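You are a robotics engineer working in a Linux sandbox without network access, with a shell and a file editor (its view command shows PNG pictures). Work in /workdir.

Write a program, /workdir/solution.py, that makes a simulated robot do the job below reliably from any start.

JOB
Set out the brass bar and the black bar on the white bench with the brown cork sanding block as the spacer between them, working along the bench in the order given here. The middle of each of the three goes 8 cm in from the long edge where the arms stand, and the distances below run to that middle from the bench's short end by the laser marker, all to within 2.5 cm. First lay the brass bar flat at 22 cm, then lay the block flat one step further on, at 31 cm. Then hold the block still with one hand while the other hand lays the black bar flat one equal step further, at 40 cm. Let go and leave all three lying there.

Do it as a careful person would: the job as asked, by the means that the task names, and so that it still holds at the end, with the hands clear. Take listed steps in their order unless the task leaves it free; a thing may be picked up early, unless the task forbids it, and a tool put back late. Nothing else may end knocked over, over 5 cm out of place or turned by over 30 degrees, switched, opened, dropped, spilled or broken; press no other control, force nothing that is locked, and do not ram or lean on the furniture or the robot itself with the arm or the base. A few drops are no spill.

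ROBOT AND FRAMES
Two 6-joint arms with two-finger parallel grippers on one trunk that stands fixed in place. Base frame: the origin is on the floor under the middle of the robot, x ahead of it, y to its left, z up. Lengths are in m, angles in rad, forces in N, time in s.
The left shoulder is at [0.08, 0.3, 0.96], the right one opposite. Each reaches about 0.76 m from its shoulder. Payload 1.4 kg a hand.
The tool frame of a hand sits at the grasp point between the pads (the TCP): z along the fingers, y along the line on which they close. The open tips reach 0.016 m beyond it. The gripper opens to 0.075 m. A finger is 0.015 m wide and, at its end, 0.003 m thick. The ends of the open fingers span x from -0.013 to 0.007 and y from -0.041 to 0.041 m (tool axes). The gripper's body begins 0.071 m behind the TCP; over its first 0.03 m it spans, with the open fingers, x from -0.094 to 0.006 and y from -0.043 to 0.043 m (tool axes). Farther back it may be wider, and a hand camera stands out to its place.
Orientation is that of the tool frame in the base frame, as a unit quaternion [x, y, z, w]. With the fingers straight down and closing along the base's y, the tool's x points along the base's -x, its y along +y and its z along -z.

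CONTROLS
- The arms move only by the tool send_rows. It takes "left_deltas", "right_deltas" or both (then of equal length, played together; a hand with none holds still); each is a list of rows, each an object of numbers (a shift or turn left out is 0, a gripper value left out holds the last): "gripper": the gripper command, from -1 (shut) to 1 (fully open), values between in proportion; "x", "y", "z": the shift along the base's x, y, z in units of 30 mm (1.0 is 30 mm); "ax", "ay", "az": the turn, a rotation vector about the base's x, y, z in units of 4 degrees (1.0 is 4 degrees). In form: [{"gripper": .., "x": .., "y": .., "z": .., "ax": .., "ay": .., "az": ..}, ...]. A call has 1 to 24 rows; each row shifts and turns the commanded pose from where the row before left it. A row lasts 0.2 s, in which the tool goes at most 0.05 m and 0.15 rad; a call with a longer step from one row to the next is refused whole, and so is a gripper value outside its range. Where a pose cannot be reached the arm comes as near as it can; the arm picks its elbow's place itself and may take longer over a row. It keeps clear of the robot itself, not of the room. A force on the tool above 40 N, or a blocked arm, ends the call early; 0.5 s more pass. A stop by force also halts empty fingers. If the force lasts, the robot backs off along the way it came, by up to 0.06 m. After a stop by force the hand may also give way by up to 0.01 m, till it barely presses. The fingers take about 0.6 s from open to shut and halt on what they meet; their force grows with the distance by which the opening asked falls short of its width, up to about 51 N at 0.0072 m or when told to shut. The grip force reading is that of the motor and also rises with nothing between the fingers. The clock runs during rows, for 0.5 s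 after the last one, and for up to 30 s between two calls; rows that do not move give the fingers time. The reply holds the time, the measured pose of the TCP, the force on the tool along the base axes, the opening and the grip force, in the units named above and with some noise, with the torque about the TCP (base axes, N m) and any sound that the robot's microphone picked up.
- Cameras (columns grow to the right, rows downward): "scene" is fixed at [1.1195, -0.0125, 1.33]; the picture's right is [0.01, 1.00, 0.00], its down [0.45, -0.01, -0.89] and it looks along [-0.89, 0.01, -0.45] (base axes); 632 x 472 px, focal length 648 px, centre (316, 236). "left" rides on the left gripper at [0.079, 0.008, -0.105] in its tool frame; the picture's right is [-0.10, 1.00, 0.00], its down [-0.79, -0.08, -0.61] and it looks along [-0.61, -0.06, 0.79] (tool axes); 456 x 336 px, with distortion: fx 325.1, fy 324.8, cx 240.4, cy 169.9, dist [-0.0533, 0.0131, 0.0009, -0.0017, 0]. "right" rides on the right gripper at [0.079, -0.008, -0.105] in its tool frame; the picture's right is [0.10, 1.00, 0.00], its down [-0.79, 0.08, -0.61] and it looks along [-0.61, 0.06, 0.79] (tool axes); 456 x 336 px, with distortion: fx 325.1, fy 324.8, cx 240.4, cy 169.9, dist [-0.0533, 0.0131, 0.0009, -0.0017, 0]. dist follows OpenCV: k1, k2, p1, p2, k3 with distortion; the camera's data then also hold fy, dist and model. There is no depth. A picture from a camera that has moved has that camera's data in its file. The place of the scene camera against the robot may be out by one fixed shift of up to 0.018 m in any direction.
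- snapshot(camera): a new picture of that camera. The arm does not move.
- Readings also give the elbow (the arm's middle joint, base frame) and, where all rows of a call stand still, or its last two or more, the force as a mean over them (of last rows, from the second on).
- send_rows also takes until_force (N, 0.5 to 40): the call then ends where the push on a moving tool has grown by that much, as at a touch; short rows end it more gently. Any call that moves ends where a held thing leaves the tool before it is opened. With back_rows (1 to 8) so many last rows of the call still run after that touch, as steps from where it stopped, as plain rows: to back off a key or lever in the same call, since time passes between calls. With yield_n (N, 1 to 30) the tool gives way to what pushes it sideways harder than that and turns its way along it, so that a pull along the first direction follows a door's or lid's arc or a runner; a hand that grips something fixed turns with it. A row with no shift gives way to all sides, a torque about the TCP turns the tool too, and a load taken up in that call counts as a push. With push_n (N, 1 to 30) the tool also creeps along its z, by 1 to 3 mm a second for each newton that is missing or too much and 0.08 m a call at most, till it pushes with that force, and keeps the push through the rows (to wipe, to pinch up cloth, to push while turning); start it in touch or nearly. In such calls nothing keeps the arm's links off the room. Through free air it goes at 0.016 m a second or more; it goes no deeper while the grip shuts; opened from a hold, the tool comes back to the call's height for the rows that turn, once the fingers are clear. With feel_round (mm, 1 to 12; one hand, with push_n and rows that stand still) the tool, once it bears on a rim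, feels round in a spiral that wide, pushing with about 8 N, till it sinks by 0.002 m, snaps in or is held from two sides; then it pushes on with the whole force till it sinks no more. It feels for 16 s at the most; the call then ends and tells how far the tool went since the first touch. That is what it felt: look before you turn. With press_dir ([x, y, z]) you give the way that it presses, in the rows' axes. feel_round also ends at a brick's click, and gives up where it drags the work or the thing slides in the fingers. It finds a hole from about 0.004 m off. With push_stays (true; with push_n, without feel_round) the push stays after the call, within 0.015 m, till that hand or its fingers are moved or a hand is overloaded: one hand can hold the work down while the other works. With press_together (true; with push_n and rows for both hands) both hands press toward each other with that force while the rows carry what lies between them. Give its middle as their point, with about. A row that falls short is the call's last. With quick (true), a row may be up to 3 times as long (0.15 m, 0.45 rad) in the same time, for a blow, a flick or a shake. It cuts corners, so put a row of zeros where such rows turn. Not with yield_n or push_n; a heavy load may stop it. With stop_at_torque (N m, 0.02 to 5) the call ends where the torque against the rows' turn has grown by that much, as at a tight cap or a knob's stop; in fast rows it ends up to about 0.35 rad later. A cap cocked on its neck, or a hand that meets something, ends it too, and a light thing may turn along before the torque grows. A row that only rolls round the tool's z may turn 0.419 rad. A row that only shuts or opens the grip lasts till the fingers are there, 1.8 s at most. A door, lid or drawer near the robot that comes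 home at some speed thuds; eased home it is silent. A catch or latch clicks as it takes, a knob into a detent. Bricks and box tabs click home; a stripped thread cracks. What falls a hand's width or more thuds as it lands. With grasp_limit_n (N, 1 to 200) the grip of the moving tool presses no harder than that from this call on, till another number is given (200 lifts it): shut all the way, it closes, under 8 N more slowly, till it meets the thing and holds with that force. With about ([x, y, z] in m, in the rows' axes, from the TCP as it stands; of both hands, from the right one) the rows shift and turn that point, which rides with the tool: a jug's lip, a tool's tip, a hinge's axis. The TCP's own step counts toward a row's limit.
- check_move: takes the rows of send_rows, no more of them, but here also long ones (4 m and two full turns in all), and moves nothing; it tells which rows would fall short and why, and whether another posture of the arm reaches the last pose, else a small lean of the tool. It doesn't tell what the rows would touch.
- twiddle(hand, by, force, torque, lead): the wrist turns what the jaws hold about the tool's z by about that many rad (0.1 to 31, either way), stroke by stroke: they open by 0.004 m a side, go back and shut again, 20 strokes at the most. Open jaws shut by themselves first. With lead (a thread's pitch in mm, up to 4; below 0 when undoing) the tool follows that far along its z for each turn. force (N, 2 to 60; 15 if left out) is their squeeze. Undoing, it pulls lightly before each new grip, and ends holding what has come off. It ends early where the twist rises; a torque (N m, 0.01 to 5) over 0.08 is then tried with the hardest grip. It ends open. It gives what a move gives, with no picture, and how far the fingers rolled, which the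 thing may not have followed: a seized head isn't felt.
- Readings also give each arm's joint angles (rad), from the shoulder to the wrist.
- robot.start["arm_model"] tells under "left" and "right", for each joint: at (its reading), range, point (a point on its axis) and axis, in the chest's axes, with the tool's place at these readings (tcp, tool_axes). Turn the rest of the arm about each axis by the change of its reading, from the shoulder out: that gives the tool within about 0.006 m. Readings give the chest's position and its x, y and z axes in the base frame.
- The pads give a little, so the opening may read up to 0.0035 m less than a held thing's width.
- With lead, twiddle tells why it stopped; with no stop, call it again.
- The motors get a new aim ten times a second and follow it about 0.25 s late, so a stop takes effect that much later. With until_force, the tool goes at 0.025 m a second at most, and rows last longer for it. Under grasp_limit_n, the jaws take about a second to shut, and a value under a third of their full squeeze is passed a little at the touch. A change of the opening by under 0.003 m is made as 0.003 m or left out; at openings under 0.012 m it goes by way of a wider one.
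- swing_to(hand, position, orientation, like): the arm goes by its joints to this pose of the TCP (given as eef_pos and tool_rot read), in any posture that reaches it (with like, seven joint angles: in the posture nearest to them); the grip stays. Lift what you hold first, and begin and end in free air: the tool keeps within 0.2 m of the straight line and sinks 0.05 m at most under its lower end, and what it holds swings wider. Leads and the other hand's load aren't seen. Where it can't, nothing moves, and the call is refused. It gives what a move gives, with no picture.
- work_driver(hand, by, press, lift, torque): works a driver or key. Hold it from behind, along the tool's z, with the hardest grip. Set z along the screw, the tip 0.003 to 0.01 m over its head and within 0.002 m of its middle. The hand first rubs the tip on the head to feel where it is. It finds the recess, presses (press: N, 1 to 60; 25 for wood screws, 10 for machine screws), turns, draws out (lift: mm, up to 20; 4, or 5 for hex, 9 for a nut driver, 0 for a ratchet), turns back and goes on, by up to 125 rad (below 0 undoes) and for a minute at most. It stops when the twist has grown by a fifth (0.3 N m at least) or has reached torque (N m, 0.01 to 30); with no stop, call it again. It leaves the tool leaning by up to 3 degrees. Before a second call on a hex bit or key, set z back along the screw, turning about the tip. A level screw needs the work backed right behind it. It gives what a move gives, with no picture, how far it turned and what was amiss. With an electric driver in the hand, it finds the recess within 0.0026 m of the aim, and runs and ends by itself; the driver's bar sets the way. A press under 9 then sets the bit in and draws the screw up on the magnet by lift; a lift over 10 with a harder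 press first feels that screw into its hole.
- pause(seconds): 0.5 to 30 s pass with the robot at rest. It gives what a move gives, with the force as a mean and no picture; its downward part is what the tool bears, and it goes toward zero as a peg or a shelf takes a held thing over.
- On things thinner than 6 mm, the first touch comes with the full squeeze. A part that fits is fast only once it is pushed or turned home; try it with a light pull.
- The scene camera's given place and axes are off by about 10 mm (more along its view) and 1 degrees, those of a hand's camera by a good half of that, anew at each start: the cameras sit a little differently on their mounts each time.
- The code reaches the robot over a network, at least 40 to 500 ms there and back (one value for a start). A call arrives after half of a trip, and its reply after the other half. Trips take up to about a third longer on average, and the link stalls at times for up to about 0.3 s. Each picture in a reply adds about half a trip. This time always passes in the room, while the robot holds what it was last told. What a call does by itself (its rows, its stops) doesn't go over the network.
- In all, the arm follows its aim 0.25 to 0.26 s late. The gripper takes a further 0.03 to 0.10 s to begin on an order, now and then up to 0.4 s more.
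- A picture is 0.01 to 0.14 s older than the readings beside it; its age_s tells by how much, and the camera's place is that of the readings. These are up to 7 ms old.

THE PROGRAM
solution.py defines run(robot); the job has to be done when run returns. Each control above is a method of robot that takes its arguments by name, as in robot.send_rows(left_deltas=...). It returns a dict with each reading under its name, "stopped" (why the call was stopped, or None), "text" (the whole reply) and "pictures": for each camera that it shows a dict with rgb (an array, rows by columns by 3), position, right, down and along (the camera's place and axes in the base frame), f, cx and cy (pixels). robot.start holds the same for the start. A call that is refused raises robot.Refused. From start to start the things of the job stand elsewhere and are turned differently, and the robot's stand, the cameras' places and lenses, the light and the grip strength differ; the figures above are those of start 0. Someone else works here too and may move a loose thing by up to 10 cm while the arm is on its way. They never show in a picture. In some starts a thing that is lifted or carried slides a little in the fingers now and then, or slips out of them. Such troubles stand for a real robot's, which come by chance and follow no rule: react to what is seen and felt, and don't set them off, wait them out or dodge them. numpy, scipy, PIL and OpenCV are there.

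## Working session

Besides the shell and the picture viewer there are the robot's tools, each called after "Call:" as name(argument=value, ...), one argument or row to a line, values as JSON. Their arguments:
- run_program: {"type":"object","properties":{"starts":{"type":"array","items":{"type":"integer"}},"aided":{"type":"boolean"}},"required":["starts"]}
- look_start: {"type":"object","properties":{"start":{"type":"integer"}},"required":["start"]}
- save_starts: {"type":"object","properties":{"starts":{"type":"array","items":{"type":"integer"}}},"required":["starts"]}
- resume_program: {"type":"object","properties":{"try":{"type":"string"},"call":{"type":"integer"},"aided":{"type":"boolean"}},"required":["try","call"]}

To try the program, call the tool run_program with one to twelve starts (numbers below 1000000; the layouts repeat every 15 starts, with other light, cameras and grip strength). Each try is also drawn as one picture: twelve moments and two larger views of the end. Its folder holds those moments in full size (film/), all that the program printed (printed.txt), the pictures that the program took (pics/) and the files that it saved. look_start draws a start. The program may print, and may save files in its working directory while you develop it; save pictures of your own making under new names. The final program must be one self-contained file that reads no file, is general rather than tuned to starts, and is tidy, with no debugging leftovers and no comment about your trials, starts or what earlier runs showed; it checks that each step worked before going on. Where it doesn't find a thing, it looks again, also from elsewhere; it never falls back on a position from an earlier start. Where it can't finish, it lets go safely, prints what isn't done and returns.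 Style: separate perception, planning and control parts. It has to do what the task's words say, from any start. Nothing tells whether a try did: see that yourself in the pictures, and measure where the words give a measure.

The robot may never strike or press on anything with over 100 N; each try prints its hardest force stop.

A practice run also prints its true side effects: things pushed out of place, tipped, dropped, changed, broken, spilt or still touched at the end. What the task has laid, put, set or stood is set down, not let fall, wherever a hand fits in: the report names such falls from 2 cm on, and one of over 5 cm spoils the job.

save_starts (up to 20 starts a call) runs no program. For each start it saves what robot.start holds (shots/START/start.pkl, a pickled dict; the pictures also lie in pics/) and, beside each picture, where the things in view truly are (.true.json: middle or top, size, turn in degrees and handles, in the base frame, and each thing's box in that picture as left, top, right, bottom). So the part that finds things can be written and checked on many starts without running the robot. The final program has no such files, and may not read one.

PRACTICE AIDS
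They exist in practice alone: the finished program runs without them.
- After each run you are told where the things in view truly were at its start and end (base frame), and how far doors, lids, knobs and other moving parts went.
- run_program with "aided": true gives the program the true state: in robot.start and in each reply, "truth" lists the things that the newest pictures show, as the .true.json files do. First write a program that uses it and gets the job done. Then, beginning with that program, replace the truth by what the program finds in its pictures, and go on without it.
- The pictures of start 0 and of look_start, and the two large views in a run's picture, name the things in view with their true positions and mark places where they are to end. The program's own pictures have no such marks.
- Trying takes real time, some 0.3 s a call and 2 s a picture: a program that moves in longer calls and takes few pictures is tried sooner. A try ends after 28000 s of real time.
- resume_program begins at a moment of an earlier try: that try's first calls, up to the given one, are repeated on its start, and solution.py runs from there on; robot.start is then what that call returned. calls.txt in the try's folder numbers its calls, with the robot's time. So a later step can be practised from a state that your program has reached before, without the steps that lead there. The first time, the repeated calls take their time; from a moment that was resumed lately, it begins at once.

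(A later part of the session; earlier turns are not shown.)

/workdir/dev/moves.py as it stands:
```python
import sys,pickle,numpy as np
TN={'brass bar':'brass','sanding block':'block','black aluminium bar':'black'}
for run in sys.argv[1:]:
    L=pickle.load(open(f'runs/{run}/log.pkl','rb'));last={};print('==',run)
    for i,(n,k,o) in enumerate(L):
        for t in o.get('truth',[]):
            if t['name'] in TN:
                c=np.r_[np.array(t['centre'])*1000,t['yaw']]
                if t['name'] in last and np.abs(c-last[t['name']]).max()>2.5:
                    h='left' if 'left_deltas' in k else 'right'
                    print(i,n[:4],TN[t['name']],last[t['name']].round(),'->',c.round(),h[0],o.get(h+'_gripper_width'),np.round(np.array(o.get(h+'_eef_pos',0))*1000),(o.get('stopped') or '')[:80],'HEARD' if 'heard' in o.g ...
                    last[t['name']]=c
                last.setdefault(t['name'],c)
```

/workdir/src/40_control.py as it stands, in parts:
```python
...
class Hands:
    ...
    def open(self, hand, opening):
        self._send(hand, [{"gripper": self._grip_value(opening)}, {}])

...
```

Call:
run_program(
  starts=[300,301,302,303,304,305,306,307,308,309,311,312],
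  aided=true,
)

```text
start 300: the program ran to its end; ended at 235 s after 194 calls; force stops 0; side effects: none; picture: runs/018_start300/film.png
truly, at the start (base frame, m): brass bar middle [0.509, 0.174, 0.878], turned -90.0 degrees; sanding block middle [0.577, 0.1, 0.89], turned 0.0 degrees; black aluminium bar middle [0.542, -0.143, 0.878], turned -90.0 degrees; bench brush middle [0.642, -0.32, 0.914], turned -87.0 degrees; sponge middle [0.73, -0.22, 0.891]
truly, at the end (base frame, m): brass bar middle [0.435, 0.066, 0.878], turned -89.0 degrees; sanding block middle [0.431, -0.017, 0.89], turned 1.0 degrees; black aluminium bar middle [0.437, -0.107, 0.878], turned -90.0 degrees; bench brush middle [0.642, -0.32, 0.914], turned -87.0 degrees; sponge middle [0.73, -0.22, 0.891]
SCEN brass_by_block
SCEN gap 1 ang 2 along -32 side -1
[ 78.5 s] SCEN set
[ 82.4 s] no clear way to take the brass bar where it goes
[ 90.0 s] moving the cork block aside
[114.1 s] the brass bar had to be freed first
[146.1 s] the brass bar lies 22.2 cm from the end and 8.6 cm from the edge
[177.7 s] the cork block lies 30.7 cm from the end and 7.9 cm from the edge
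[211.3 s] holding the block
[232.4 s] the black bar lies 39.5 cm from the end and 8.6 cm from the edge
[235.0 s] done: the brass bar lies 22.2 cm from the end and 8.5 cm from the edge
[235.0 s] done: the cork block lies 30.6 cm from the end and 8.0 cm from the edge
[235.0 s] done: the black bar lies 39.5 cm from the end and 8.6 cm from the edge

start 301: the program ran to its end; ended at 226 s after 168 calls; force stops 0; side effects: none; picture: runs/018_start301/film.png
truly, at the start (base frame, m): brass bar middle [0.562, 0.239, 0.878], turned -90.0 degrees; sanding block middle [0.578, 0.126, 0.89], turned 0.0 degrees; black aluminium bar middle [0.531, -0.077, 0.878], turned -90.0 degrees; bench brush middle [0.642, -0.27, 0.914], turned -87.0 degrees
truly, at the end (base frame, m): brass bar middle [0.433, 0.119, 0.878], turned -90.0 degrees; white bench top top [0.7, -0.29, 0.875], turned -90.0 degrees; sanding block middle [0.429, 0.03, 0.89], turned 0.0 degrees; black aluminium bar middle [0.435, -0.057, 0.878], turned -90.0 degrees; bench brush middle [0.642, -0.27, 0.914], turned -87.0 degrees
SCEN brass_at_end
[ 91.7 s] SCEN set
[123.6 s] the brass bar lies 21.9 cm from the end and 8.4 cm from the edge
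[159.8 s] the cork block lies 31.0 cm from the end and 8.0 cm from the edge
[198.7 s] holding the block
[222.4 s] the black bar lies 39.6 cm from the end and 8.5 cm from the edge
[225.7 s] done: the brass bar lies 22.0 cm from the end and 8.3 cm from the edge
[225.7 s] done: the cork block lies 30.9 cm from the end and 8.0 cm from the edge
[225.7 s] done: the black bar lies 39.6 cm from the end and 8.5 cm from the edge

start 302: the program ran to its end; ended at 269 s after 221 calls; force stops 0; side effects: none; picture: runs/018_start302/film.png
truly, at the start (base frame, m): brass bar middle [0.525, 0.226, 0.878], turned -90.0 degrees; sanding block middle [0.573, 0.122, 0.89], turned 0.0 degrees; black aluminium bar middle [0.504, -0.105, 0.878], turned -90.0 degrees; bench brush middle [0.642, -0.27, 0.914], turned -87.0 degrees; sponge middle [0.73, -0.17, 0.891]
truly, at the end (base frame, m): brass bar middle [0.432, 0.115, 0.878], turned -90.0 degrees; white bench top top [0.7, -0.29, 0.875], turned -90.0 degrees; sanding block middle [0.429, 0.031, 0.89], turned 1.0 degrees; black aluminium bar middle [0.436, -0.058, 0.878], turned -91.0 degrees; bench brush middle [0.642, -0.27, 0.914], turned -87.0 degrees
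SCEN brass_at_end
[ 82.0 s] SCEN set
[ 84.7 s] looking for the brass bar
[116.7 s] the brass bar lies 22.0 cm from the end and 8.0 cm from the edge
[149.4 s] the cork block lies 30.9 cm from the end and 7.7 cm from the edge
[156.1 s] the brass bar has been moved to 24.0 cm from the end and 1.4 cm from the edge
[183.6 s] the brass bar lies 22.3 cm from the end and 8.3 cm from the edge
[208.9 s] the cork block lies 31.0 cm from the end and 8.0 cm from the edge
[240.9 s] holding the block
[266.0 s] the black bar lies 39.9 cm from the end and 8.6 cm from the edge
[269.2 s] done: the brass bar lies 22.3 cm from the end and 8.2 cm from the edge
[269.2 s] done: the cork block lies 30.9 cm from the end and 8.0 cm from the edge
[269.2 s] done: the black bar lies 39.8 cm from the end and 8.6 cm from the edge

start 303: the program ran to its end; ended at 209 s after 164 calls; force stops 0; side effects: none; picture: runs/018_start303/film.png
truly, at the start (base frame, m): brass bar middle [0.541, 0.266, 0.878], turned -90.0 degrees; white bench top top [0.7, -0.24, 0.875], turned -90.0 degrees; sanding block middle [0.6, 0.189, 0.89], turned 0.0 degrees; black aluminium bar middle [0.561, -0.189, 0.878], turned -90.0 degrees; bench brush middle [0.642, -0.22, 0.914], turned -87.0 degrees; index card middle [0.68, -0.46, 0.876], turned -88.0 degrees
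truly, at the end (base frame, m): brass bar middle [0.429, 0.169, 0.878], turned -90.0 degrees; white bench top top [0.7, -0.24, 0.875], turned -90.0 degrees; sanding block middle [0.428, 0.083, 0.89], turned 0.0 degrees; black aluminium bar middle [0.433, -0.01, 0.878], turned -90.0 degrees; bench brush middle [0.642, -0.22, 0.914], turned -87.0 degrees; index card middle [0.68, -0.46, 0.876], turned -88.0 degrees
SCEN block_by_brass
[ 56.3 s] the brass bar lies 22.1 cm from the end and 8.1 cm from the edge
[ 87.9 s] the cork block lies 30.9 cm from the end and 7.7 cm from the edge
SCEN gap 5 ang 16 along 3 side -1
[120.3 s] SCEN set
[123.6 s] the cork block has been moved to 27.0 cm from the end and 9.9 cm from the edge
[147.5 s] the cork block lies 30.9 cm from the end and 8.0 cm from the edge
[182.2 s] holding the block
[205.0 s] the black bar lies 40.1 cm from the end and 8.5 cm from the edge
[208.4 s] done: the brass bar lies 22.1 cm from the end and 7.9 cm from the edge
[208.4 s] done: the cork block lies 30.9 cm from the end and 8.0 cm from the edge
[208.4 s] done: the black bar lies 40.1 cm from the end and 8.4 cm from the edge

start 304: the program ran to its end; ended at 302 s after 216 calls; force stops 0; side effects: none; picture: runs/018_start304/film.png
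truly, at the start (base frame, m): brass bar middle [0.536, 0.267, 0.878], turned -90.0 degrees; sanding block middle [0.573, 0.167, 0.89], turned 0.0 degrees; black aluminium bar middle [0.523, -0.063, 0.878], turned -90.0 degrees; bench brush middle [0.642, -0.22, 0.914], turned -87.0 degrees
truly, at the end (base frame, m): brass bar middle [0.426, 0.17, 0.878], turned -90.0 degrees; white bench top top [0.7, -0.24, 0.875], turned -90.0 degrees; sanding block middle [0.426, 0.08, 0.89], turned 0.0 degrees; black aluminium bar middle [0.435, -0.008, 0.878], turned -90.0 degrees; bench brush middle [0.642, -0.22, 0.914], turned -87.0 degrees; index card middle [0.68, -0.46, 0.876], turned -88.0 degrees
SCEN brass_by_block
SCEN gap 2 ang 16 along 1 side -1
[ 91.9 s] SCEN set
[137.2 s] the brass bar lies 21.7 cm from the end and 9.3 cm from the edge
[137.2 s] the brass bar is 13 mm off
[140.5 s] moving the cork block aside
[200.5 s] the brass bar lies 21.9 cm from the end and 7.9 cm from the edge
[235.0 s] the cork block lies 30.9 cm from the end and 7.7 cm from the edge
[272.2 s] holding the block
[297.4 s] the black bar lies 39.7 cm from the end and 8.5 cm from the edge
[301.5 s] done: the brass bar lies 21.9 cm from the end and 7.7 cm from the edge
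[301.5 s] done: the cork block lies 30.9 cm from the end and 7.7 cm from the edge
[301.5 s] done: the black bar lies 39.7 cm from the end and 8.5 cm from the edge

start 305: the program ran to its end; ended at 239 s after 199 calls; force stops 0; side effects: none; picture: runs/018_start305/film.png
truly, at the start (base frame, m): brass bar middle [0.557, 0.241, 0.878], turned -90.0 degrees; sanding block middle [0.631, 0.126, 0.89], turned 0.0 degrees; black aluminium bar middle [0.557, -0.145, 0.878], turned -90.0 degrees; bench brush middle [0.692, -0.27, 0.914], turned -87.0 degrees
truly, at the end (base frame, m): brass bar middle [0.481, 0.117, 0.878], turned -90.0 degrees; white bench top top [0.75, -0.29, 0.875], turned -90.0 degrees; sanding block middle [0.478, 0.029, 0.89], turned 0.0 degrees; black aluminium bar middle [0.486, -0.061, 0.878], turned -90.0 degrees; bench brush middle [0.692, -0.27, 0.914], turned -87.0 degrees
SCEN brass_at_end
[ 28.5 s] the brass bar is no longer under the hand
[ 88.4 s] SCEN set
[ 88.4 s] moving the cork block aside
[141.5 s] the brass bar lies 22.1 cm from the end and 8.2 cm from the edge
[180.7 s] the cork block lies 30.9 cm from the end and 7.7 cm from the edge
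[213.2 s] holding the block
[235.9 s] the black bar lies 39.9 cm from the end and 8.6 cm from the edge
[239.2 s] done: the brass bar lies 22.1 cm from the end and 8.1 cm from the edge
[239.2 s] done: the cork block lies 30.9 cm from the end and 7.7 cm from the edge
[239.2 s] done: the black bar lies 40.0 cm from the end and 8.6 cm from the edge

start 306: the program ran to its end; ended at 194 s after 164 calls; force stops 0; side effects: none; picture: runs/018_start306/film.png
truly, at the start (base frame, m): brass bar middle [0.532, 0.225, 0.878], turned -90.0 degrees; white bench top top [0.65, -0.29, 0.875], turned -90.0 degrees; sanding block middle [0.557, 0.117, 0.89], turned 0.0 degrees; black aluminium bar middle [0.514, -0.213, 0.878], turned -90.0 degrees; bench brush middle [0.592, -0.27, 0.914], turned -87.0 degrees; index card middle [0.63, -0.51, 0.876], turned -88.0 degrees
truly, at the end (base frame, m): brass bar middle [0.381, 0.116, 0.878], turned -90.0 degrees; white bench top top [0.65, -0.29, 0.875], turned -90.0 degrees; sanding block middle [0.379, 0.031, 0.89], turned 0.0 degrees; black aluminium bar middle [0.383, -0.053, 0.878], turned -89.0 degrees; bench brush middle [0.592, -0.27, 0.914], turned -87.0 degrees; sponge middle [0.68, -0.17, 0.891]
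SCEN brass_at_end
[ 74.6 s] SCEN set
[ 76.8 s] looking for the brass bar
[106.4 s] the brass bar lies 22.3 cm from the end and 8.3 cm from the edge
[137.8 s] the cork block lies 30.8 cm from the end and 7.9 cm from the edge
[170.2 s] holding the block
[191.2 s] the black bar lies 39.2 cm from the end and 8.3 cm from the edge
[194.3 s] done: the brass bar lies 22.3 cm from the end and 8.2 cm from the edge
[194.3 s] done: the cork block lies 30.8 cm from the end and 7.9 cm from the edge
[194.3 s] done: the black bar lies 39.3 cm from the end and 8.3 cm from the edge

start 307: the program ran to its end; ended at 211 s after 172 calls; force stops 0; side effects: none; picture: runs/018_start307/film.png
truly, at the start (base frame, m): brass bar middle [0.553, 0.237, 0.878], turned -90.0 degrees; sanding block middle [0.576, 0.14, 0.89], turned 0.0 degrees; black aluminium bar middle [0.531, -0.288, 0.878], turned -90.0 degrees; bench brush middle [0.642, -0.27, 0.914], turned -87.0 degrees; index card middle [0.68, -0.51, 0.876], turned -88.0 degrees; sponge middle [0.73, -0.17, 0.891]
truly, at the end (base frame, m): brass bar middle [0.431, 0.116, 0.878], turned -91.0 degrees; sanding block middle [0.432, 0.032, 0.89], turned 0.0 degrees; black aluminium bar middle [0.438, -0.06, 0.878], turned -90.0 degrees; bench brush middle [0.642, -0.27, 0.914], turned -87.0 degrees
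SCEN block_by_brass
[ 27.8 s] the brass bar is no longer under the hand
[ 62.0 s] the brass bar lies 22.4 cm from the end and 8.3 cm from the edge
[ 91.7 s] the cork block lies 31.2 cm from the end and 7.7 cm from the edge
SCEN gap 3 ang -7 along 9 side -1
[119.1 s] SCEN set
[122.1 s] the cork block has been moved to 26.7 cm from the end and 8.3 cm from the edge
[144.6 s] the cork block lies 31.0 cm from the end and 8.1 cm from the edge
[179.6 s] holding the block
[201.1 s] the black bar lies 40.0 cm from the end and 8.8 cm from the edge
[210.6 s] done: the brass bar lies 22.4 cm from the end and 8.1 cm from the edge
[210.6 s] done: the cork block lies 31.0 cm from the end and 8.1 cm from the edge
[210.6 s] done: the black bar lies 40.0 cm from the end and 8.8 cm from the edge

start 308: the program ran to its end; ended at 212 s after 171 calls; force stops 0; side effects: none; picture: runs/018_start308/film.png
truly, at the start (base frame, m): brass bar middle [0.506, 0.217, 0.878], turned -90.0 degrees; sanding block middle [0.555, 0.144, 0.89], turned 0.0 degrees; black aluminium bar middle [0.522, -0.274, 0.878], turned -90.0 degrees; bench brush middle [0.642, -0.27, 0.914], turned -87.0 degrees; sponge middle [0.73, -0.17, 0.891]
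truly, at the end (base frame, m): brass bar middle [0.435, 0.118, 0.878], turned -90.0 degrees; sanding block middle [0.434, 0.03, 0.89], turned 0.0 degrees; black aluminium bar middle [0.434, -0.057, 0.878], turned -89.0 degrees; bench brush middle [0.642, -0.27, 0.914], turned -87.0 degrees
SCEN brass_at_end
[ 82.1 s] SCEN set
[111.1 s] the brass bar lies 22.0 cm from the end and 8.6 cm from the edge
[118.9 s] the cork block is no longer under the hand
[150.8 s] the cork block lies 30.8 cm from the end and 8.5 cm from the edge
[185.2 s] holding the block
[208.1 s] the black bar lies 39.5 cm from the end and 8.5 cm from the edge
[211.3 s] done: the brass bar lies 22.0 cm from the end and 8.5 cm from the edge
[211.3 s] done: the cork block lies 30.9 cm from the end and 8.5 cm from the edge
[211.3 s] done: the black bar lies 39.6 cm from the end and 8.4 cm from the edge

start 309: the program ran to its end; ended at 297 s after 188 calls; force stops 0; side effects: none; picture: runs/018_start309/film.png
truly, at the start (base frame, m): brass bar middle [0.524, 0.22, 0.878], turned -90.0 degrees; sanding block middle [0.552, 0.137, 0.89], turned 0.0 degrees; black aluminium bar middle [0.508, -0.111, 0.878], turned -90.0 degrees; bench brush middle [0.592, -0.27, 0.914], turned -87.0 degrees; index card middle [0.63, -0.51, 0.876], turned -88.0 degrees
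truly, at the end (base frame, m): brass bar middle [0.382, 0.114, 0.878], turned -90.0 degrees; white bench top top [0.65, -0.29, 0.875], turned -90.0 degrees; sanding block middle [0.38, 0.025, 0.89], turned -1.0 degrees; black aluminium bar middle [0.384, -0.054, 0.878], turned -90.0 degrees; bench brush middle [0.592, -0.27, 0.914], turned -87.0 degrees; index card middle [0.63, -0.51, 0.876], turned -88.0 degrees; sponge middle [0.68, -0.17, 0.891]
SCEN brass_by_block
SCEN gap 6 ang -8 along 29 side -1
[ 97.1 s] SCEN set
[102.0 s] moving the cork block aside
[133.8 s] the brass bar had to be freed first
[174.0 s] the brass bar lies 22.5 cm from the end and 8.2 cm from the edge
[213.5 s] the cork block lies 31.4 cm from the end and 7.8 cm from the edge
[258.8 s] holding the block
[285.2 s] the black bar lies 39.3 cm from the end and 8.3 cm from the edge
[297.2 s] done: the brass bar lies 22.5 cm from the end and 8.2 cm from the edge
[297.2 s] done: the cork block lies 31.4 cm from the end and 7.8 cm from the edge
[297.2 s] done: the black bar lies 39.3 cm from the end and 8.3 cm from the edge

start 311: the program ran to its end; ended at 429 s after 330 calls; force stops 0; side effects: none; picture: runs/018_start311/film.png
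truly, at the start (base frame, m): brass bar middle [0.531, 0.296, 0.878], turned -90.0 degrees; white bench top top [0.75, -0.24, 0.875], turned -90.0 degrees; sanding block middle [0.589, 0.186, 0.89], turned 0.0 degrees; black aluminium bar middle [0.533, -0.214, 0.878], turned -90.0 degrees; bench brush middle [0.692, -0.22, 0.914], turned -87.0 degrees
truly, at the end (base frame, m): brass bar middle [0.481, 0.171, 0.878], turned -90.0 degrees; white bench top top [0.75, -0.24, 0.875], turned -90.0 degrees; sanding block middle [0.481, 0.08, 0.893], turned 0.0 degrees; bench brush middle [0.692, -0.22, 0.914], turned -87.0 degrees
truly, parts that move: parts scale tare button slides from 0 (shut) to 2 (open) mm: -0 at the start, -0 to -0 on the way, -0 at the end
SCEN black_by_block
[ 58.0 s] the brass bar lies 21.9 cm from the end and 8.3 cm from the edge
SCEN gap -0 ang 1 along -20 side -1
[127.1 s] SCEN set
[130.1 s] looking for the black bar
[200.4 s] the black bar hasn't been seen clearly yet
[205.2 s] looking for the black bar
[276.5 s] the black bar hasn't been seen clearly yet
[281.2 s] looking for the black bar
[351.6 s] the black bar hasn't been seen clearly yet
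[356.4 s] looking for the black bar
[426.9 s] giving up: the black bar wasn't found
[428.6 s] done: the brass bar lies 21.9 cm from the end and 8.2 cm from the edge
[428.6 s] done: the cork block lies 31.0 cm from the end and 8.3 cm from the edge
[428.6 s] NOT DONE: the black bar

start 312: the program ran to its end; ended at 360 s after 242 calls; force stops 0; side effects: none; picture: runs/018_start312/film.png
truly, at the start (base frame, m): brass bar middle [0.583, 0.273, 0.878], turned -90.0 degrees; white bench top top [0.75, -0.24, 0.875], turned -90.0 degrees; sanding block middle [0.633, 0.182, 0.89], turned 0.0 degrees; black aluminium bar middle [0.595, -0.183, 0.878], turned -90.0 degrees; bench brush middle [0.692, -0.22, 0.914], turned -87.0 degrees
truly, at the end (base frame, m): brass bar middle [0.477, 0.168, 0.878], turned -90.0 degrees; white bench top top [0.75, -0.24, 0.875], turned -90.0 degrees; sanding block middle [0.481, 0.08, 0.89], turned 1.0 degrees; black aluminium bar middle [0.484, -0.009, 0.878], turned -89.0 degrees; bench brush middle [0.692, -0.22, 0.914], turned -87.0 degrees
SCEN black_by_block
[ 60.7 s] the brass bar lies 22.1 cm from the end and 7.8 cm from the edge
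SCEN gap 2 ang 9 along 19 side -1
[132.2 s] SCEN set
[135.8 s] looking for the black bar
[151.9 s] no clear way to take the black bar where it goes
[161.8 s] looking for the black bar
[176.8 s] moving the cork block aside
[211.7 s] the black bar had to be freed first
[219.2 s] the cork block has been moved to 31.5 cm from the end and 23.9 cm from the edge
[219.2 s] moving the black bar aside
[294.4 s] the cork block lies 31.0 cm from the end and 8.0 cm from the edge
[331.4 s] holding the block
[355.4 s] the black bar lies 39.9 cm from the end and 8.4 cm from the edge
[359.1 s] done: the brass bar lies 22.1 cm from the end and 7.7 cm from the edge
[359.1 s] done: the cork block lies 31.1 cm from the end and 8.0 cm from the edge
[359.1 s] done: the black bar lies 39.9 cm from the end and 8.4 cm from the edge
```

```bash
cd /workdir; export OMP_NUM_THREADS=1 OPENBLAS_NUM_THREADS=1; python3 dev/moves.py 018_start302 | sed -n 18,50p; python3 dev/moves.py 018_start304 | sed -n 14,36p;  python3 dev/moves.py 018_start311 | tail -22
```

```text
88 send brass [441. 200. 921. -90.] -> [430. 120. 929. -90.] l 0.0118 [428. 118. 944.]  
89 send brass [430. 120. 929. -90.] -> [428. 119. 920. -90.] l 0.0118 [426. 117. 935.]  
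90 send brass [428. 119. 920. -90.] -> [430. 117. 892. -90.] l 0.0118 [428. 115. 906.]  
91 send brass [430. 117. 892. -90.] -> [428. 117. 878. -90.] l 0.0118 [427. 116. 893.]  
111 send block [534. 174. 891.   0.] -> [529. 176. 904.   0.] l 0.0612 [529. 175. 909.]  
112 send block [529. 176. 904.   0.] -> [535. 174. 919.   0.] l 0.0617 [535. 173. 924.]  
113 paus block [535. 174. 919.   0.] -> [535. 174. 914.   0.] r 0.075 [ 304. -296.  997.]  
114 send block [535. 174. 914.   0.] -> [536. 167. 914.   1.] l 0.0611 [535. 164. 924.]  
115 send block [536. 167. 914.   1.] -> [534. 165. 905.   0.] l 0.0611 [533. 162. 916.]  
116 send brass [428. 117. 878. -90.] -> [ 364.   98.  878. -126.] l 0.0611 [431.  26. 906.]  
116 send block [534. 165. 905.   0.] -> [432.  30. 894.   0.] l 0.0611 [431.  26. 906.]  
117 send block [432.  30. 894.   0.] -> [431.  29. 906.   0.] l 0.0611 [430.  26. 918.]  
118 send block [431.  29. 906.   0.] -> [428.  29. 894.   0.] l 0.0611 [427.  25. 906.]  
119 send block [428.  29. 894.   0.] -> [428.  29. 891.   0.] l 0.0611 [427.  26. 903.]  
121 send block [428.  29. 891.   0.] -> [428.  28. 895.   0.] l 0.0611 [427.  26. 907.]  
122 send block [428.  28. 895.   0.] -> [428.  29. 890.   0.] l 0.075 [428.  26. 906.]  
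141 send brass [ 364.   98.  878. -126.] -> [ 360.  102.  889. -126.] l 0.0118 [360. 100. 905.]  
142 send brass [ 360.  102.  889. -126.] -> [ 363.   99.  901. -126.] l 0.0118 [363.  99. 917.]  
143 send brass [ 363.   99.  901. -126.] -> [429. 113. 908. -91.] l 0.0118 [429. 113. 923.]  
144 send brass [429. 113. 908. -91.] -> [431. 116. 903. -90.] l 0.0118 [431. 116. 918.]  
145 send brass [431. 116. 903. -90.] -> [431. 117. 890. -90.] l 0.0118 [430. 116. 906.]  
146 send brass [431. 117. 890. -90.] -> [430. 116. 878. -90.] l 0.0118 [429. 115. 893.]  
165 send block [428.  29. 890.   0.] -> [425.  31. 904.   0.] l 0.0612 [427.  29. 912.]  
166 send block [425.  31. 904.   0.] -> [428.  29. 909.   0.] l 0.0612 [429.  28. 917.]  
168 send block [428.  29. 909.   0.] -> [431.  28. 901.   0.] l 0.0612 [433.  26. 909.]  
169 send block [431.  28. 901.   0.] -> [430.  29. 890.   0.] l 0.0612 [431.  27. 898.]  
190 send black [ 504. -105.  878.  -90.] -> [ 501. -107.  891.  -90.] r 0.0118 [ 483. -106.  906.]  
191 send black [ 501. -107.  891.  -90.] -> [ 503. -105.  899.  -90.] r 0.0118 [ 485. -105.  914.]  
192 send black [ 503. -105.  899.  -90.] -> [ 436. -143.  904.  -90.] r 0.0118 [ 416. -140.  919.]  
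202 send black [ 436. -143.  904.  -90.] -> [428. -69. 898. -91.] r 0.0118 [409. -69. 913.]  
203 send black [428. -69. 898. -91.] -> [431. -63. 891. -91.] r 0.0118 [412. -62. 906.]  
204 send black [431. -63. 891. -91.] -> [434. -61. 883. -90.] r 0.0118 [413. -60. 897.]  
205 send black [434. -61. 883. -90.] -> [435. -60. 880. -90.] r 0.0118 [415. -61. 894.]  
83 send brass [499. 286. 878. -88.] -> [ 502.  277.  878. -120.] l 0.0118 [483. 287. 890.]  
83 send block [513. 243. 891.  16.] -> [515. 168. 890. -29.] l 0.0118 [483. 287. 890.]  
84 send brass [ 502.  277.  878. -120.] -> [ 498.  277.  906. -120.] l 0.0118 [479. 287. 919.]  
85 send brass [ 498.  277.  906. -120.] -> [ 501.  277.  919. -120.] l 0.0118 [482. 288. 931.]  
86 send brass [ 501.  277.  919. -120.] -> [ 447.  276.  927. -106.] l 0.0118 [426. 282. 939.]  
87 send brass [ 447.  276.  927. -106.] -> [ 444.  276.  921. -106.] l 0.0118 [423. 283. 934.]  
88 send brass [ 444.  276.  921. -106.] -> [432. 170. 919. -91.] l 0.0118 [410. 170. 933.]  
89 send brass [432. 170. 919. -91.] -> [449. 163. 908. -90.] l 0.0118 [425. 162. 920.]  
90 send brass [449. 163. 908. -90.] -> [462. 160. 908. -90.] l 0.0118 [437. 159. 917.]  
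90 send block [515. 168. 890. -29.] -> [520. 167. 890. -28.] l 0.0118 [437. 159. 917.]  
91 send brass [462. 160. 908. -90.] -> [468. 159. 909. -89.] l 0.0118 [442. 157. 917.]  
91 send block [520. 167. 890. -28.] -> [525. 166. 890. -28.] l 0.0118 [442. 157. 917.]  
92 send brass [468. 159. 909. -89.] -> [450. 166. 907. -89.] l 0.0118 [426. 164. 920.]  
93 send brass [450. 166. 907. -89.] -> [441. 170. 878. -44.] l 0.0298 [408. 170. 908.]  
111 send block [525. 166. 890. -28.] -> [523. 167. 904. -28.] l 0.0611 [527. 165. 912.]  
113 send block [523. 167. 904. -28.] -> [564. 173. 920.  -1.] l 0.0611 [568. 173. 929.]  
114 send block [564. 173. 920.  -1.] -> [565. 176. 915.   0.] l 0.0611 [568. 176. 924.]  
115 send block [565. 176. 915.   0.] -> [563. 177. 898.   0.] l 0.0611 [566. 177. 907.]  
116 send block [563. 177. 898.   0.] -> [566. 176. 890.   0.] l 0.0611 [570. 176. 899.]  
134 send brass [441. 170. 878. -44.] -> [439. 170. 891. -45.] l 0.0118 [438. 168. 906.]  
135 send brass [439. 170. 891. -45.] -> [441. 169. 894. -45.] l 0.0118 [440. 167. 910.]  
136 send brass [441. 169. 894. -45.] -> [431. 166. 904. -90.] l 0.0118 [429. 166. 918.]  
137 send brass [431. 166. 904. -90.] -> [429. 167. 888. -90.] l 0.0118 [427. 167. 903.]  
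== 018_start311
32 send brass [531. 296. 878. -90.] -> [526. 298. 886. -90.] l 0.0118 [528. 298. 901.]  
33 send brass [526. 298. 886. -90.] -> [530. 297. 895. -90.] l 0.0125 [531. 297. 910.]  
35 send brass [530. 297. 895. -90.] -> [484. 254. 903. -90.] l 0.0118 [485. 254. 918.]  
36 send brass [484. 254. 903. -90.] -> [477. 172. 903. -90.] l 0.0118 [476. 172. 918.]  
37 send brass [477. 172. 903. -90.] -> [481. 171. 889. -90.] l 0.0118 [481. 171. 903.]  
38 send brass [481. 171. 889. -90.] -> [481. 171. 878. -90.] l 0.0118 [481. 171. 892.]  
63 send black [ 533. -214.  878.  -90.] -> [ 530. -214.  887.  -91.] r 0.0118 [ 515. -214.  899.]  
64 send black [ 530. -214.  887.  -91.] -> [ 535. -212.  900.  -90.] r 0.0118 [ 520. -213.  912.]  
65 send black [ 535. -212.  900.  -90.] -> [464.  41. 908. -90.] r 0.0116 [448.  41. 922.]  
66 send black [464.  41. 908. -90.] -> [460.  43. 897. -89.] r 0.0116 [444.  43. 911.]  
67 send black [460.  43. 897. -89.] -> [463.  46. 889. -90.] r 0.0116 [447.  46. 902.]  
68 send black [463.  46. 889. -90.] -> [464.  47. 879. -90.] r 0.0116 [448.  46. 892.]  
85 send block [589. 186. 890.   0.] -> [589. 188. 907.   0.] l 0.061 [596. 192. 923.]  
87 send block [589. 188. 907.   0.] -> [482.  81. 907.   0.] l 0.061 [487.  81. 924.]  
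88 send block [482.  81. 907.   0.] -> [477.  83. 899.   0.] l 0.061 [483.  82. 915.]  
89 send block [477.  83. 899.   0.] -> [480.  80. 896.   0.] l 0.061 [485.  80. 912.]  
90 send block [480.  80. 896.   0.] -> [483.  79. 896.   0.] l 0.061 [488.  79. 912.]  
90 send black [464.  47. 879. -90.] -> [468.  45. 878. -90.] l 0.061 [488.  79. 912.]  
92 send block [483.  79. 896.   0.] -> [481.  80. 893.   0.] l 0.075 [485.  80. 913.]  
```

View /workdir/runs/018_start311/film.png

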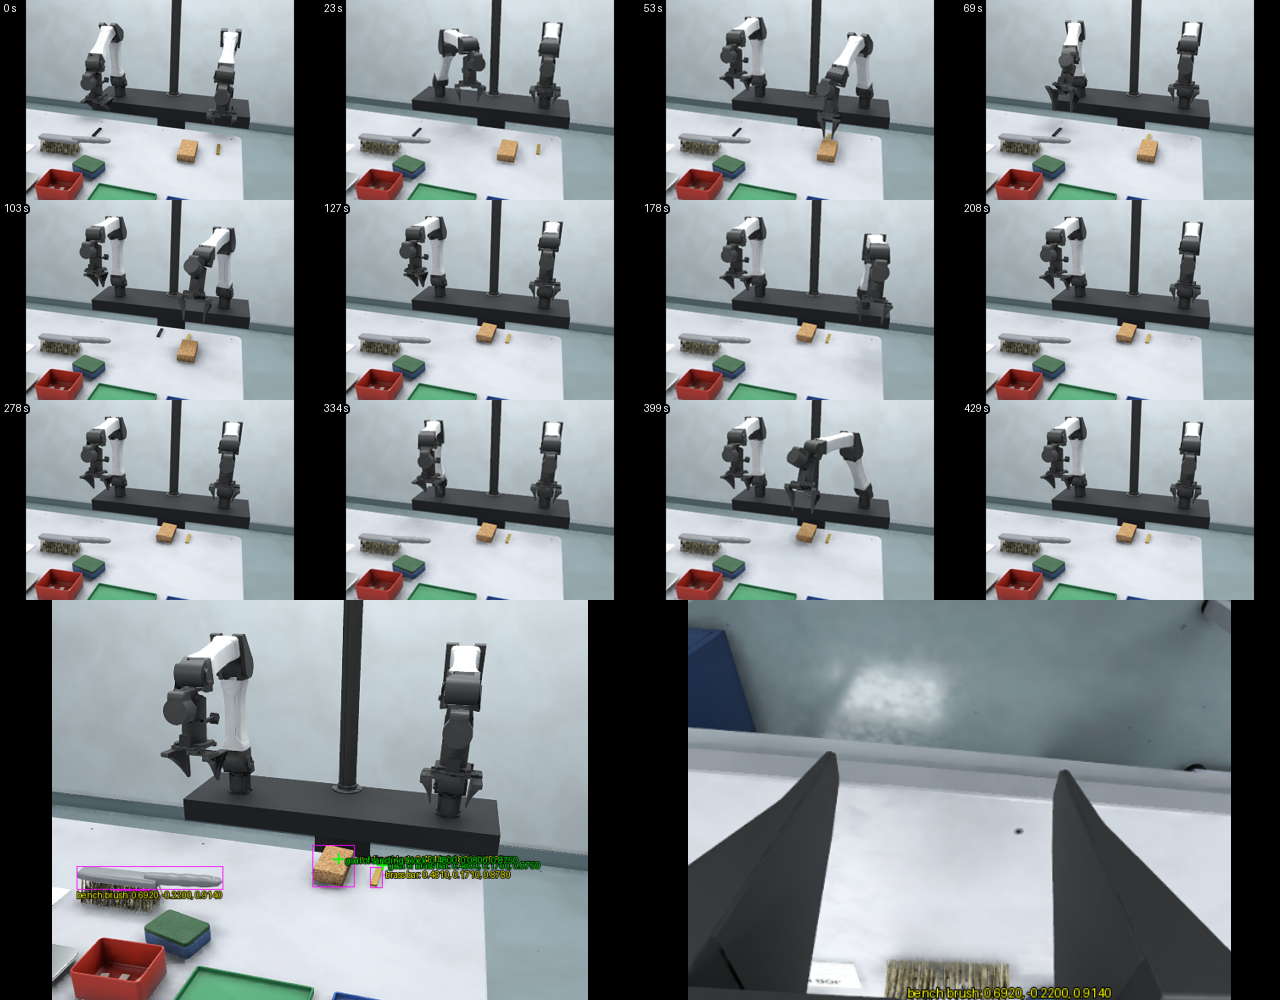

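```bash
cd /workdir; grep -E "^(10[5-9]|11[0-9]|12[0-2]) " runs/018_start302/trace.txt | cut -c1-230; echo; grep -E "^(7[7-9]|8[0-9]|9[0-4]) " runs/018_start304/trace.txt | cut -c1-230
```

```text
105 124.7 transfer/pick_up/take/move left n 5 cmd [ 57.4 -10.7 -60.3] got [ 56.7 -12.  -59.9] true [527.6 169.  940.5] lean 19 F [-9.0, 2.6, -2.1] w 0.0745 0.0  
106 transfer/pick_up/take/look/look {'camera': 'left'}
107 126.0 transfer/pick_up/take/move left n 2 cmd [  5.4   2.3 -10.3] got [  9.2   0.4 -11.1] true [537.1 168.4 929.1] lean 21 F [4.3, -2.3, 1.0] w 0.0745 0.0  
108 126.8 pick_up/take/settle/move left n 1 cmd [-3.8  1.9  0.8] got [-3.1  1.  -1.8] true [534.  169.4 927.3] lean 20 F [5.1, -2.5, 1.9] w 0.0745 0.1  
109 128.7 pick_up/take/lower/_push left n 6 cmd [ -0.4   0.8 -30.4] got [ -3.    1.  -33.8] true [530.7 170.5 893.5] lean 19 F [5.2, -2.7, 0.7] w 0.0745 0.1  
110 130.4 transfer/pick_up/take/shut left n 2 cmd [0 0 0] got [ 0.2  0.1 -0.3] true [530.9 170.6 893.2] lean 19 F [6.9, -2.7, 0.9] w 0.0612 51.7  
111 131.7 transfer/carry/move_level/move left n 2 cmd [-2.5  0.3 18.2] got [-4.7  1.7 14.1] true [526.3 172.2 907.3] lean 18 F [1.1, -0.4, -2.2] w 0.0612 51.7  
112 132.6 transfer/carry/move_level/move left n 1 cmd [ 4.5 -1.6  7.8] got [ 6.2 -1.9 15.1] true [532.6 170.3 922.4] lean 20 F [-7.0, 1.3, -2.4] w 0.0617 0.9  
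113 transfer/carry/grips/held_width/_wait {'seconds': 0.8}
114 135.0 transfer/carry/move_level/move left n 2 cmd [ -1.7 -11.3  -7.4] got [-0.2 -9.5 -0.2] true [532.4 160.9 922.2] lean 20 F [1.5, 0.1, 1.5] w 0.0611 51.8  
115 135.8 transfer/carry/move_level/move left n 1 cmd [-1.4 -1.7 -7.1] got [-2.  -2.  -8.4] true [530.3 158.9 913.7] lean 20 F [2.4, 0.5, 1.0] w 0.0611 51.7  
116 139.2 transfer/carry/move_level/move left n 14 cmd [-103.6 -136.1    1.5] got [-102.1 -135.5   -9.3] true [427.5  24.4 904.3] lean 19 F [9.8, -6.8, 0.8] w 0.0611 51.6  
117 140.1 transfer/carry/move_level/move left n 1 cmd [-1.5 -0.6 10.8] got [-1.  -0.7 11.6] true [426.6  23.7 915.9] lean 20 F [5.8, -3.8, 0.1] w 0.0611 51.2  
118 141.3 lay/transfer/set_down/move left n 3 cmd [ -0.4   0.  -12.8] got [ -2.5  -0.3 -11.5] true [424.   23.4 904.4] lean 20 F [4.6, -1.6, 0.6] w 0.0611 51.7  
119 142.5 transfer/set_down/lower/_push left n 3 cmd [  2.1   0.3 -14.4] got [ 0.3  0.8 -3.6] true [424.2  24.3 900.8] lean 20 F [4.7, -4.1, 5.9] w 0.0611 50.9  
120 143.4 set_down/lower/_press/_push left n 1 cmd [ 0.  0. -5.] got [0.  0.1 0. ] true [424.2  24.4 900.8] lean 21 F [4.0, -2.6, 6.9] w 0.0611 51.8  
121 144.6 release/release/ease/_push left n 3 cmd [ 0.   0.  15.8] got [-0.1 -0.7  3.9] true [424.2  23.7 904.7] lean 21 F [-3.2, 3.0, -3.1] w 0.0611 51.2  
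122 146.2 set_down/release/release/open left n 2 cmd [0 0 0] got [ 0.2  0.3 -0.1] true [424.3  24.  904.6] lean 21 F [-0.2, -0.4, 0.1] w 0.075 0.1  

77 103.4 transfer/pick_up/take/open left n 2 cmd [0 0 0] got [-0.2 -0.2 -0.3] true [463.5 297.8 940. ] lean 40 F [3.3, -0.9, 0.5] w 0.0218 0.0  
78 105.1 transfer/pick_up/take/move left n 5 cmd [ 12.   -5.1 -26.9] got [ 12.2  -4.1 -20.6] true [475.7 293.9 919.4] lean 41 F [-2.5, 1.5, 1.3] w 0.0218 0.1  
79 106.0 pick_up/take/settle/move left n 1 cmd [-0.2 -1.  -6.3] got [-0.6 -0.9 -7.4] true [475.1 293.  912. ] lean 40 F [-1.1, 1.4, 1.1] w 0.0218 0.1  
80 107.8 pick_up/take/lower/_push left n 5 cmd [  0.3  -0.1 -28.9] got [  6.1  -0.5 -22.3] true [481.3 292.7 889.6] lean 41 F [0.0, 0.7, 4.8] w 0.0221 1.2  
81 108.7 take/lower/_press/_push left n 1 cmd [ 0.  0. -5.] got [ 1.8  0.  -0.1] true [483.1 292.7 889.5] lean 42 F [1.1, 1.3, 5.1] w 0.022 0.3  
82 109.9 pick_up/take/ease/_push left n 2 cmd [ 0.   0.  11.5] got [-1.4 -0.2  0.5] true [481.7 292.5 890. ] lean 41 F [-2.1, -0.2, -0.9] w 0.022 0.2  
83 111.3 transfer/pick_up/take/shut left n 2 cmd [0 0 0] got [0.  0.5 0.1] true [481.7 293.  890.1] lean 41 F [-2.1, -0.5, -0.1] w 0.0118 50.6  
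84 113.2 transfer/carry/move_level/move left n 4 cmd [ 6.3 -0.  43.4] got [-3.6  0.2 29.8] true [478.  293.1 920. ] lean 39 F [-1.8, 0.1, -3.2] w 0.0118 51.3  
85 114.3 transfer/carry/move_level/move left n 2 cmd [ 3.7 -0.2 13. ] got [ 3.5  0.1 11.9] true [481.5 293.3 931.8] lean 41 F [-2.4, 0.6, -3.2] w 0.0118 50.8  
86 116.2 transfer/carry/move_level/move left n 6 cmd [-59.4  -5.    1.5] got [-56.9  -6.    8.2] true [424.6 286.  939.6] lean 41 F [3.0, 1.0, 0.5] w 0.0118 50.7  
87 117.2 transfer/carry/move_level/move left n 1 cmd [-2.5  1.  -6.7] got [-3.   1.3 -5.7] true [421.6 287.2 933.9] lean 41 F [4.0, 0.5, 1.1] w 0.0118 51.0  
88 120.0 transfer/carry/move_level/move left n 10 cmd [ -10.5 -114.6   -0.1] got [ -12.7 -112.9   -0.4] true [410.1 174.2 932.7] lean 40 F [-4.1, 2.7, -0.7] w 0.0118 50.9  
89 122.0 lay/transfer/set_down/move left n 6 cmd [  2.2  -1.7 -32.7] got [ 15.5  -7.7 -13.5] true [425.9 166.8 919.1] lean 44 F [-0.7, 0.7, 4.8] w 0.0118 50.8  
90 123.9 transfer/set_down/lower/_push left n 6 cmd [-13.3   6.  -32.2] got [11.7 -3.  -2.4] true [437.7 164.  916.7] lean 47 F [-3.7, 1.0, 10.3] w 0.0118 50.8  
91 124.9 set_down/lower/_press/_push left n 1 cmd [ 0.  0. -5.] got [ 5.2 -1.9 -0.6] true [443.  162.2 916. ] lean 48 F [-2.6, 1.2, 12.6] w 0.0118 51.4  
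92 126.8 release/release/ease/_push left n 6 cmd [ 0.   0.  34.2] got [-16.3   7.2   2.8] true [426.4 169.1 918.9] lean 43 F [0.4, 0.5, 0.4] w 0.0118 51.3  
93 128.2 set_down/release/release/open left n 2 cmd [0 0 0] got [-18.1   5.9 -12.1] true [408.1 174.7 906.9] lean 39 F [-1.2, 0.6, 1.8] w 0.0298 0.0  
94 129.5 release/release/move_level/move left n 3 cmd [-15.1   2.2  12.6] got [-21.3   5.    0.2] true [386.5 179.3 907.1] lean 35 F [-1.0, 2.0, -2.2] w 0.0298 0.1  
```

```bash
cd /workdir; cat > dev/t22.py <<'E'
# lowest height of the carried thing's foot during carry legs, vs height asked
import sys,glob,pickle,re,numpy as np
TN={'brass bar':3,'sanding block':15,'black aluminium bar':3}
out={}
for f in sorted(glob.glob('runs/01[4-9]*/trace.txt')+glob.glob('runs/02*/trace.txt')):
    for l in open(f):
        m=re.match(r'(\d+) [\d.]+ (\S*carry/move_level/move) (\w+) n (\d+) cmd \[(.*?)\] got \[(.*?)\]',l)
        if m:
            c=np.array(m[5].split(),float);g=np.array(m[6].split(),float)
            if np.hypot(*c[:2])>30: out.setdefault(m[3],[]).append((g[2]-c[2],c[0],c[1],f.split('/')[1],m[1]))
for h,v in out.items():
    e=np.array([x[0] for x in v]);print(h,len(v),np.percentile(e,[0,5,25,50,75,95,100]).round(1))
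    for x in sorted(v)[:8]:print('  ',x)
E
python3 dev/t22.py
```

```text
left 146 [-12.2  -8.9  -0.3   3.5   6.5  10.   13.4]
   (np.float64(-12.200000000000001), np.float64(-89.4), np.float64(-12.3), '018_start305', '143')
   (np.float64(-11.3), np.float64(-103.9), np.float64(-12.9), '018_start306', '110')
   (np.float64(-10.8), np.float64(-103.6), np.float64(-136.1), '018_start302', '116')
   (np.float64(-10.6), np.float64(-107.6), np.float64(-10.0), '018_start301', '112')
   (np.float64(-9.7), np.float64(-37.7), np.float64(-36.8), '018_start312', '84')
   (np.float64(-9.5), np.float64(-116.6), np.float64(-35.9), '015_start105', '94')
   (np.float64(-9.200000000000001), np.float64(-112.1), np.float64(-38.9), '015_start101', '60')
   (np.float64(-9.0), np.float64(-104.8), np.float64(-41.5), '018_start300', '139')
right 67 [-4.6 -2.8  0.3  4.3  6.9  9.6 15.1]
   (np.float64(-4.6000000000000005), np.float64(0.3), np.float64(75.5), '018_start307', '152')
   (np.float64(-3.700000000000001), np.float64(-0.1), np.float64(77.6), '015_start101', '96')
   (np.float64(-3.2), np.float64(2.6), np.float64(77.7), '014_start9', '90')
   (np.float64(-2.9000000000000004), np.float64(0.7), np.float64(74.7), '015_start104', '101')
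   (np.float64(-2.500000000000001), np.float64(1.1), np.float64(78.3), '018_start306', '147')
   (np.float64(-1.8999999999999995), np.float64(0.7), np.float64(75.8), '015_start22', '108')
   (np.float64(-1.8000000000000007), np.float64(-0.5), np.float64(75.8), '015_start109', '97')
   (np.float64(-1.6999999999999993), np.float64(0.4), np.float64(76.2), '014_start2', '104')
```

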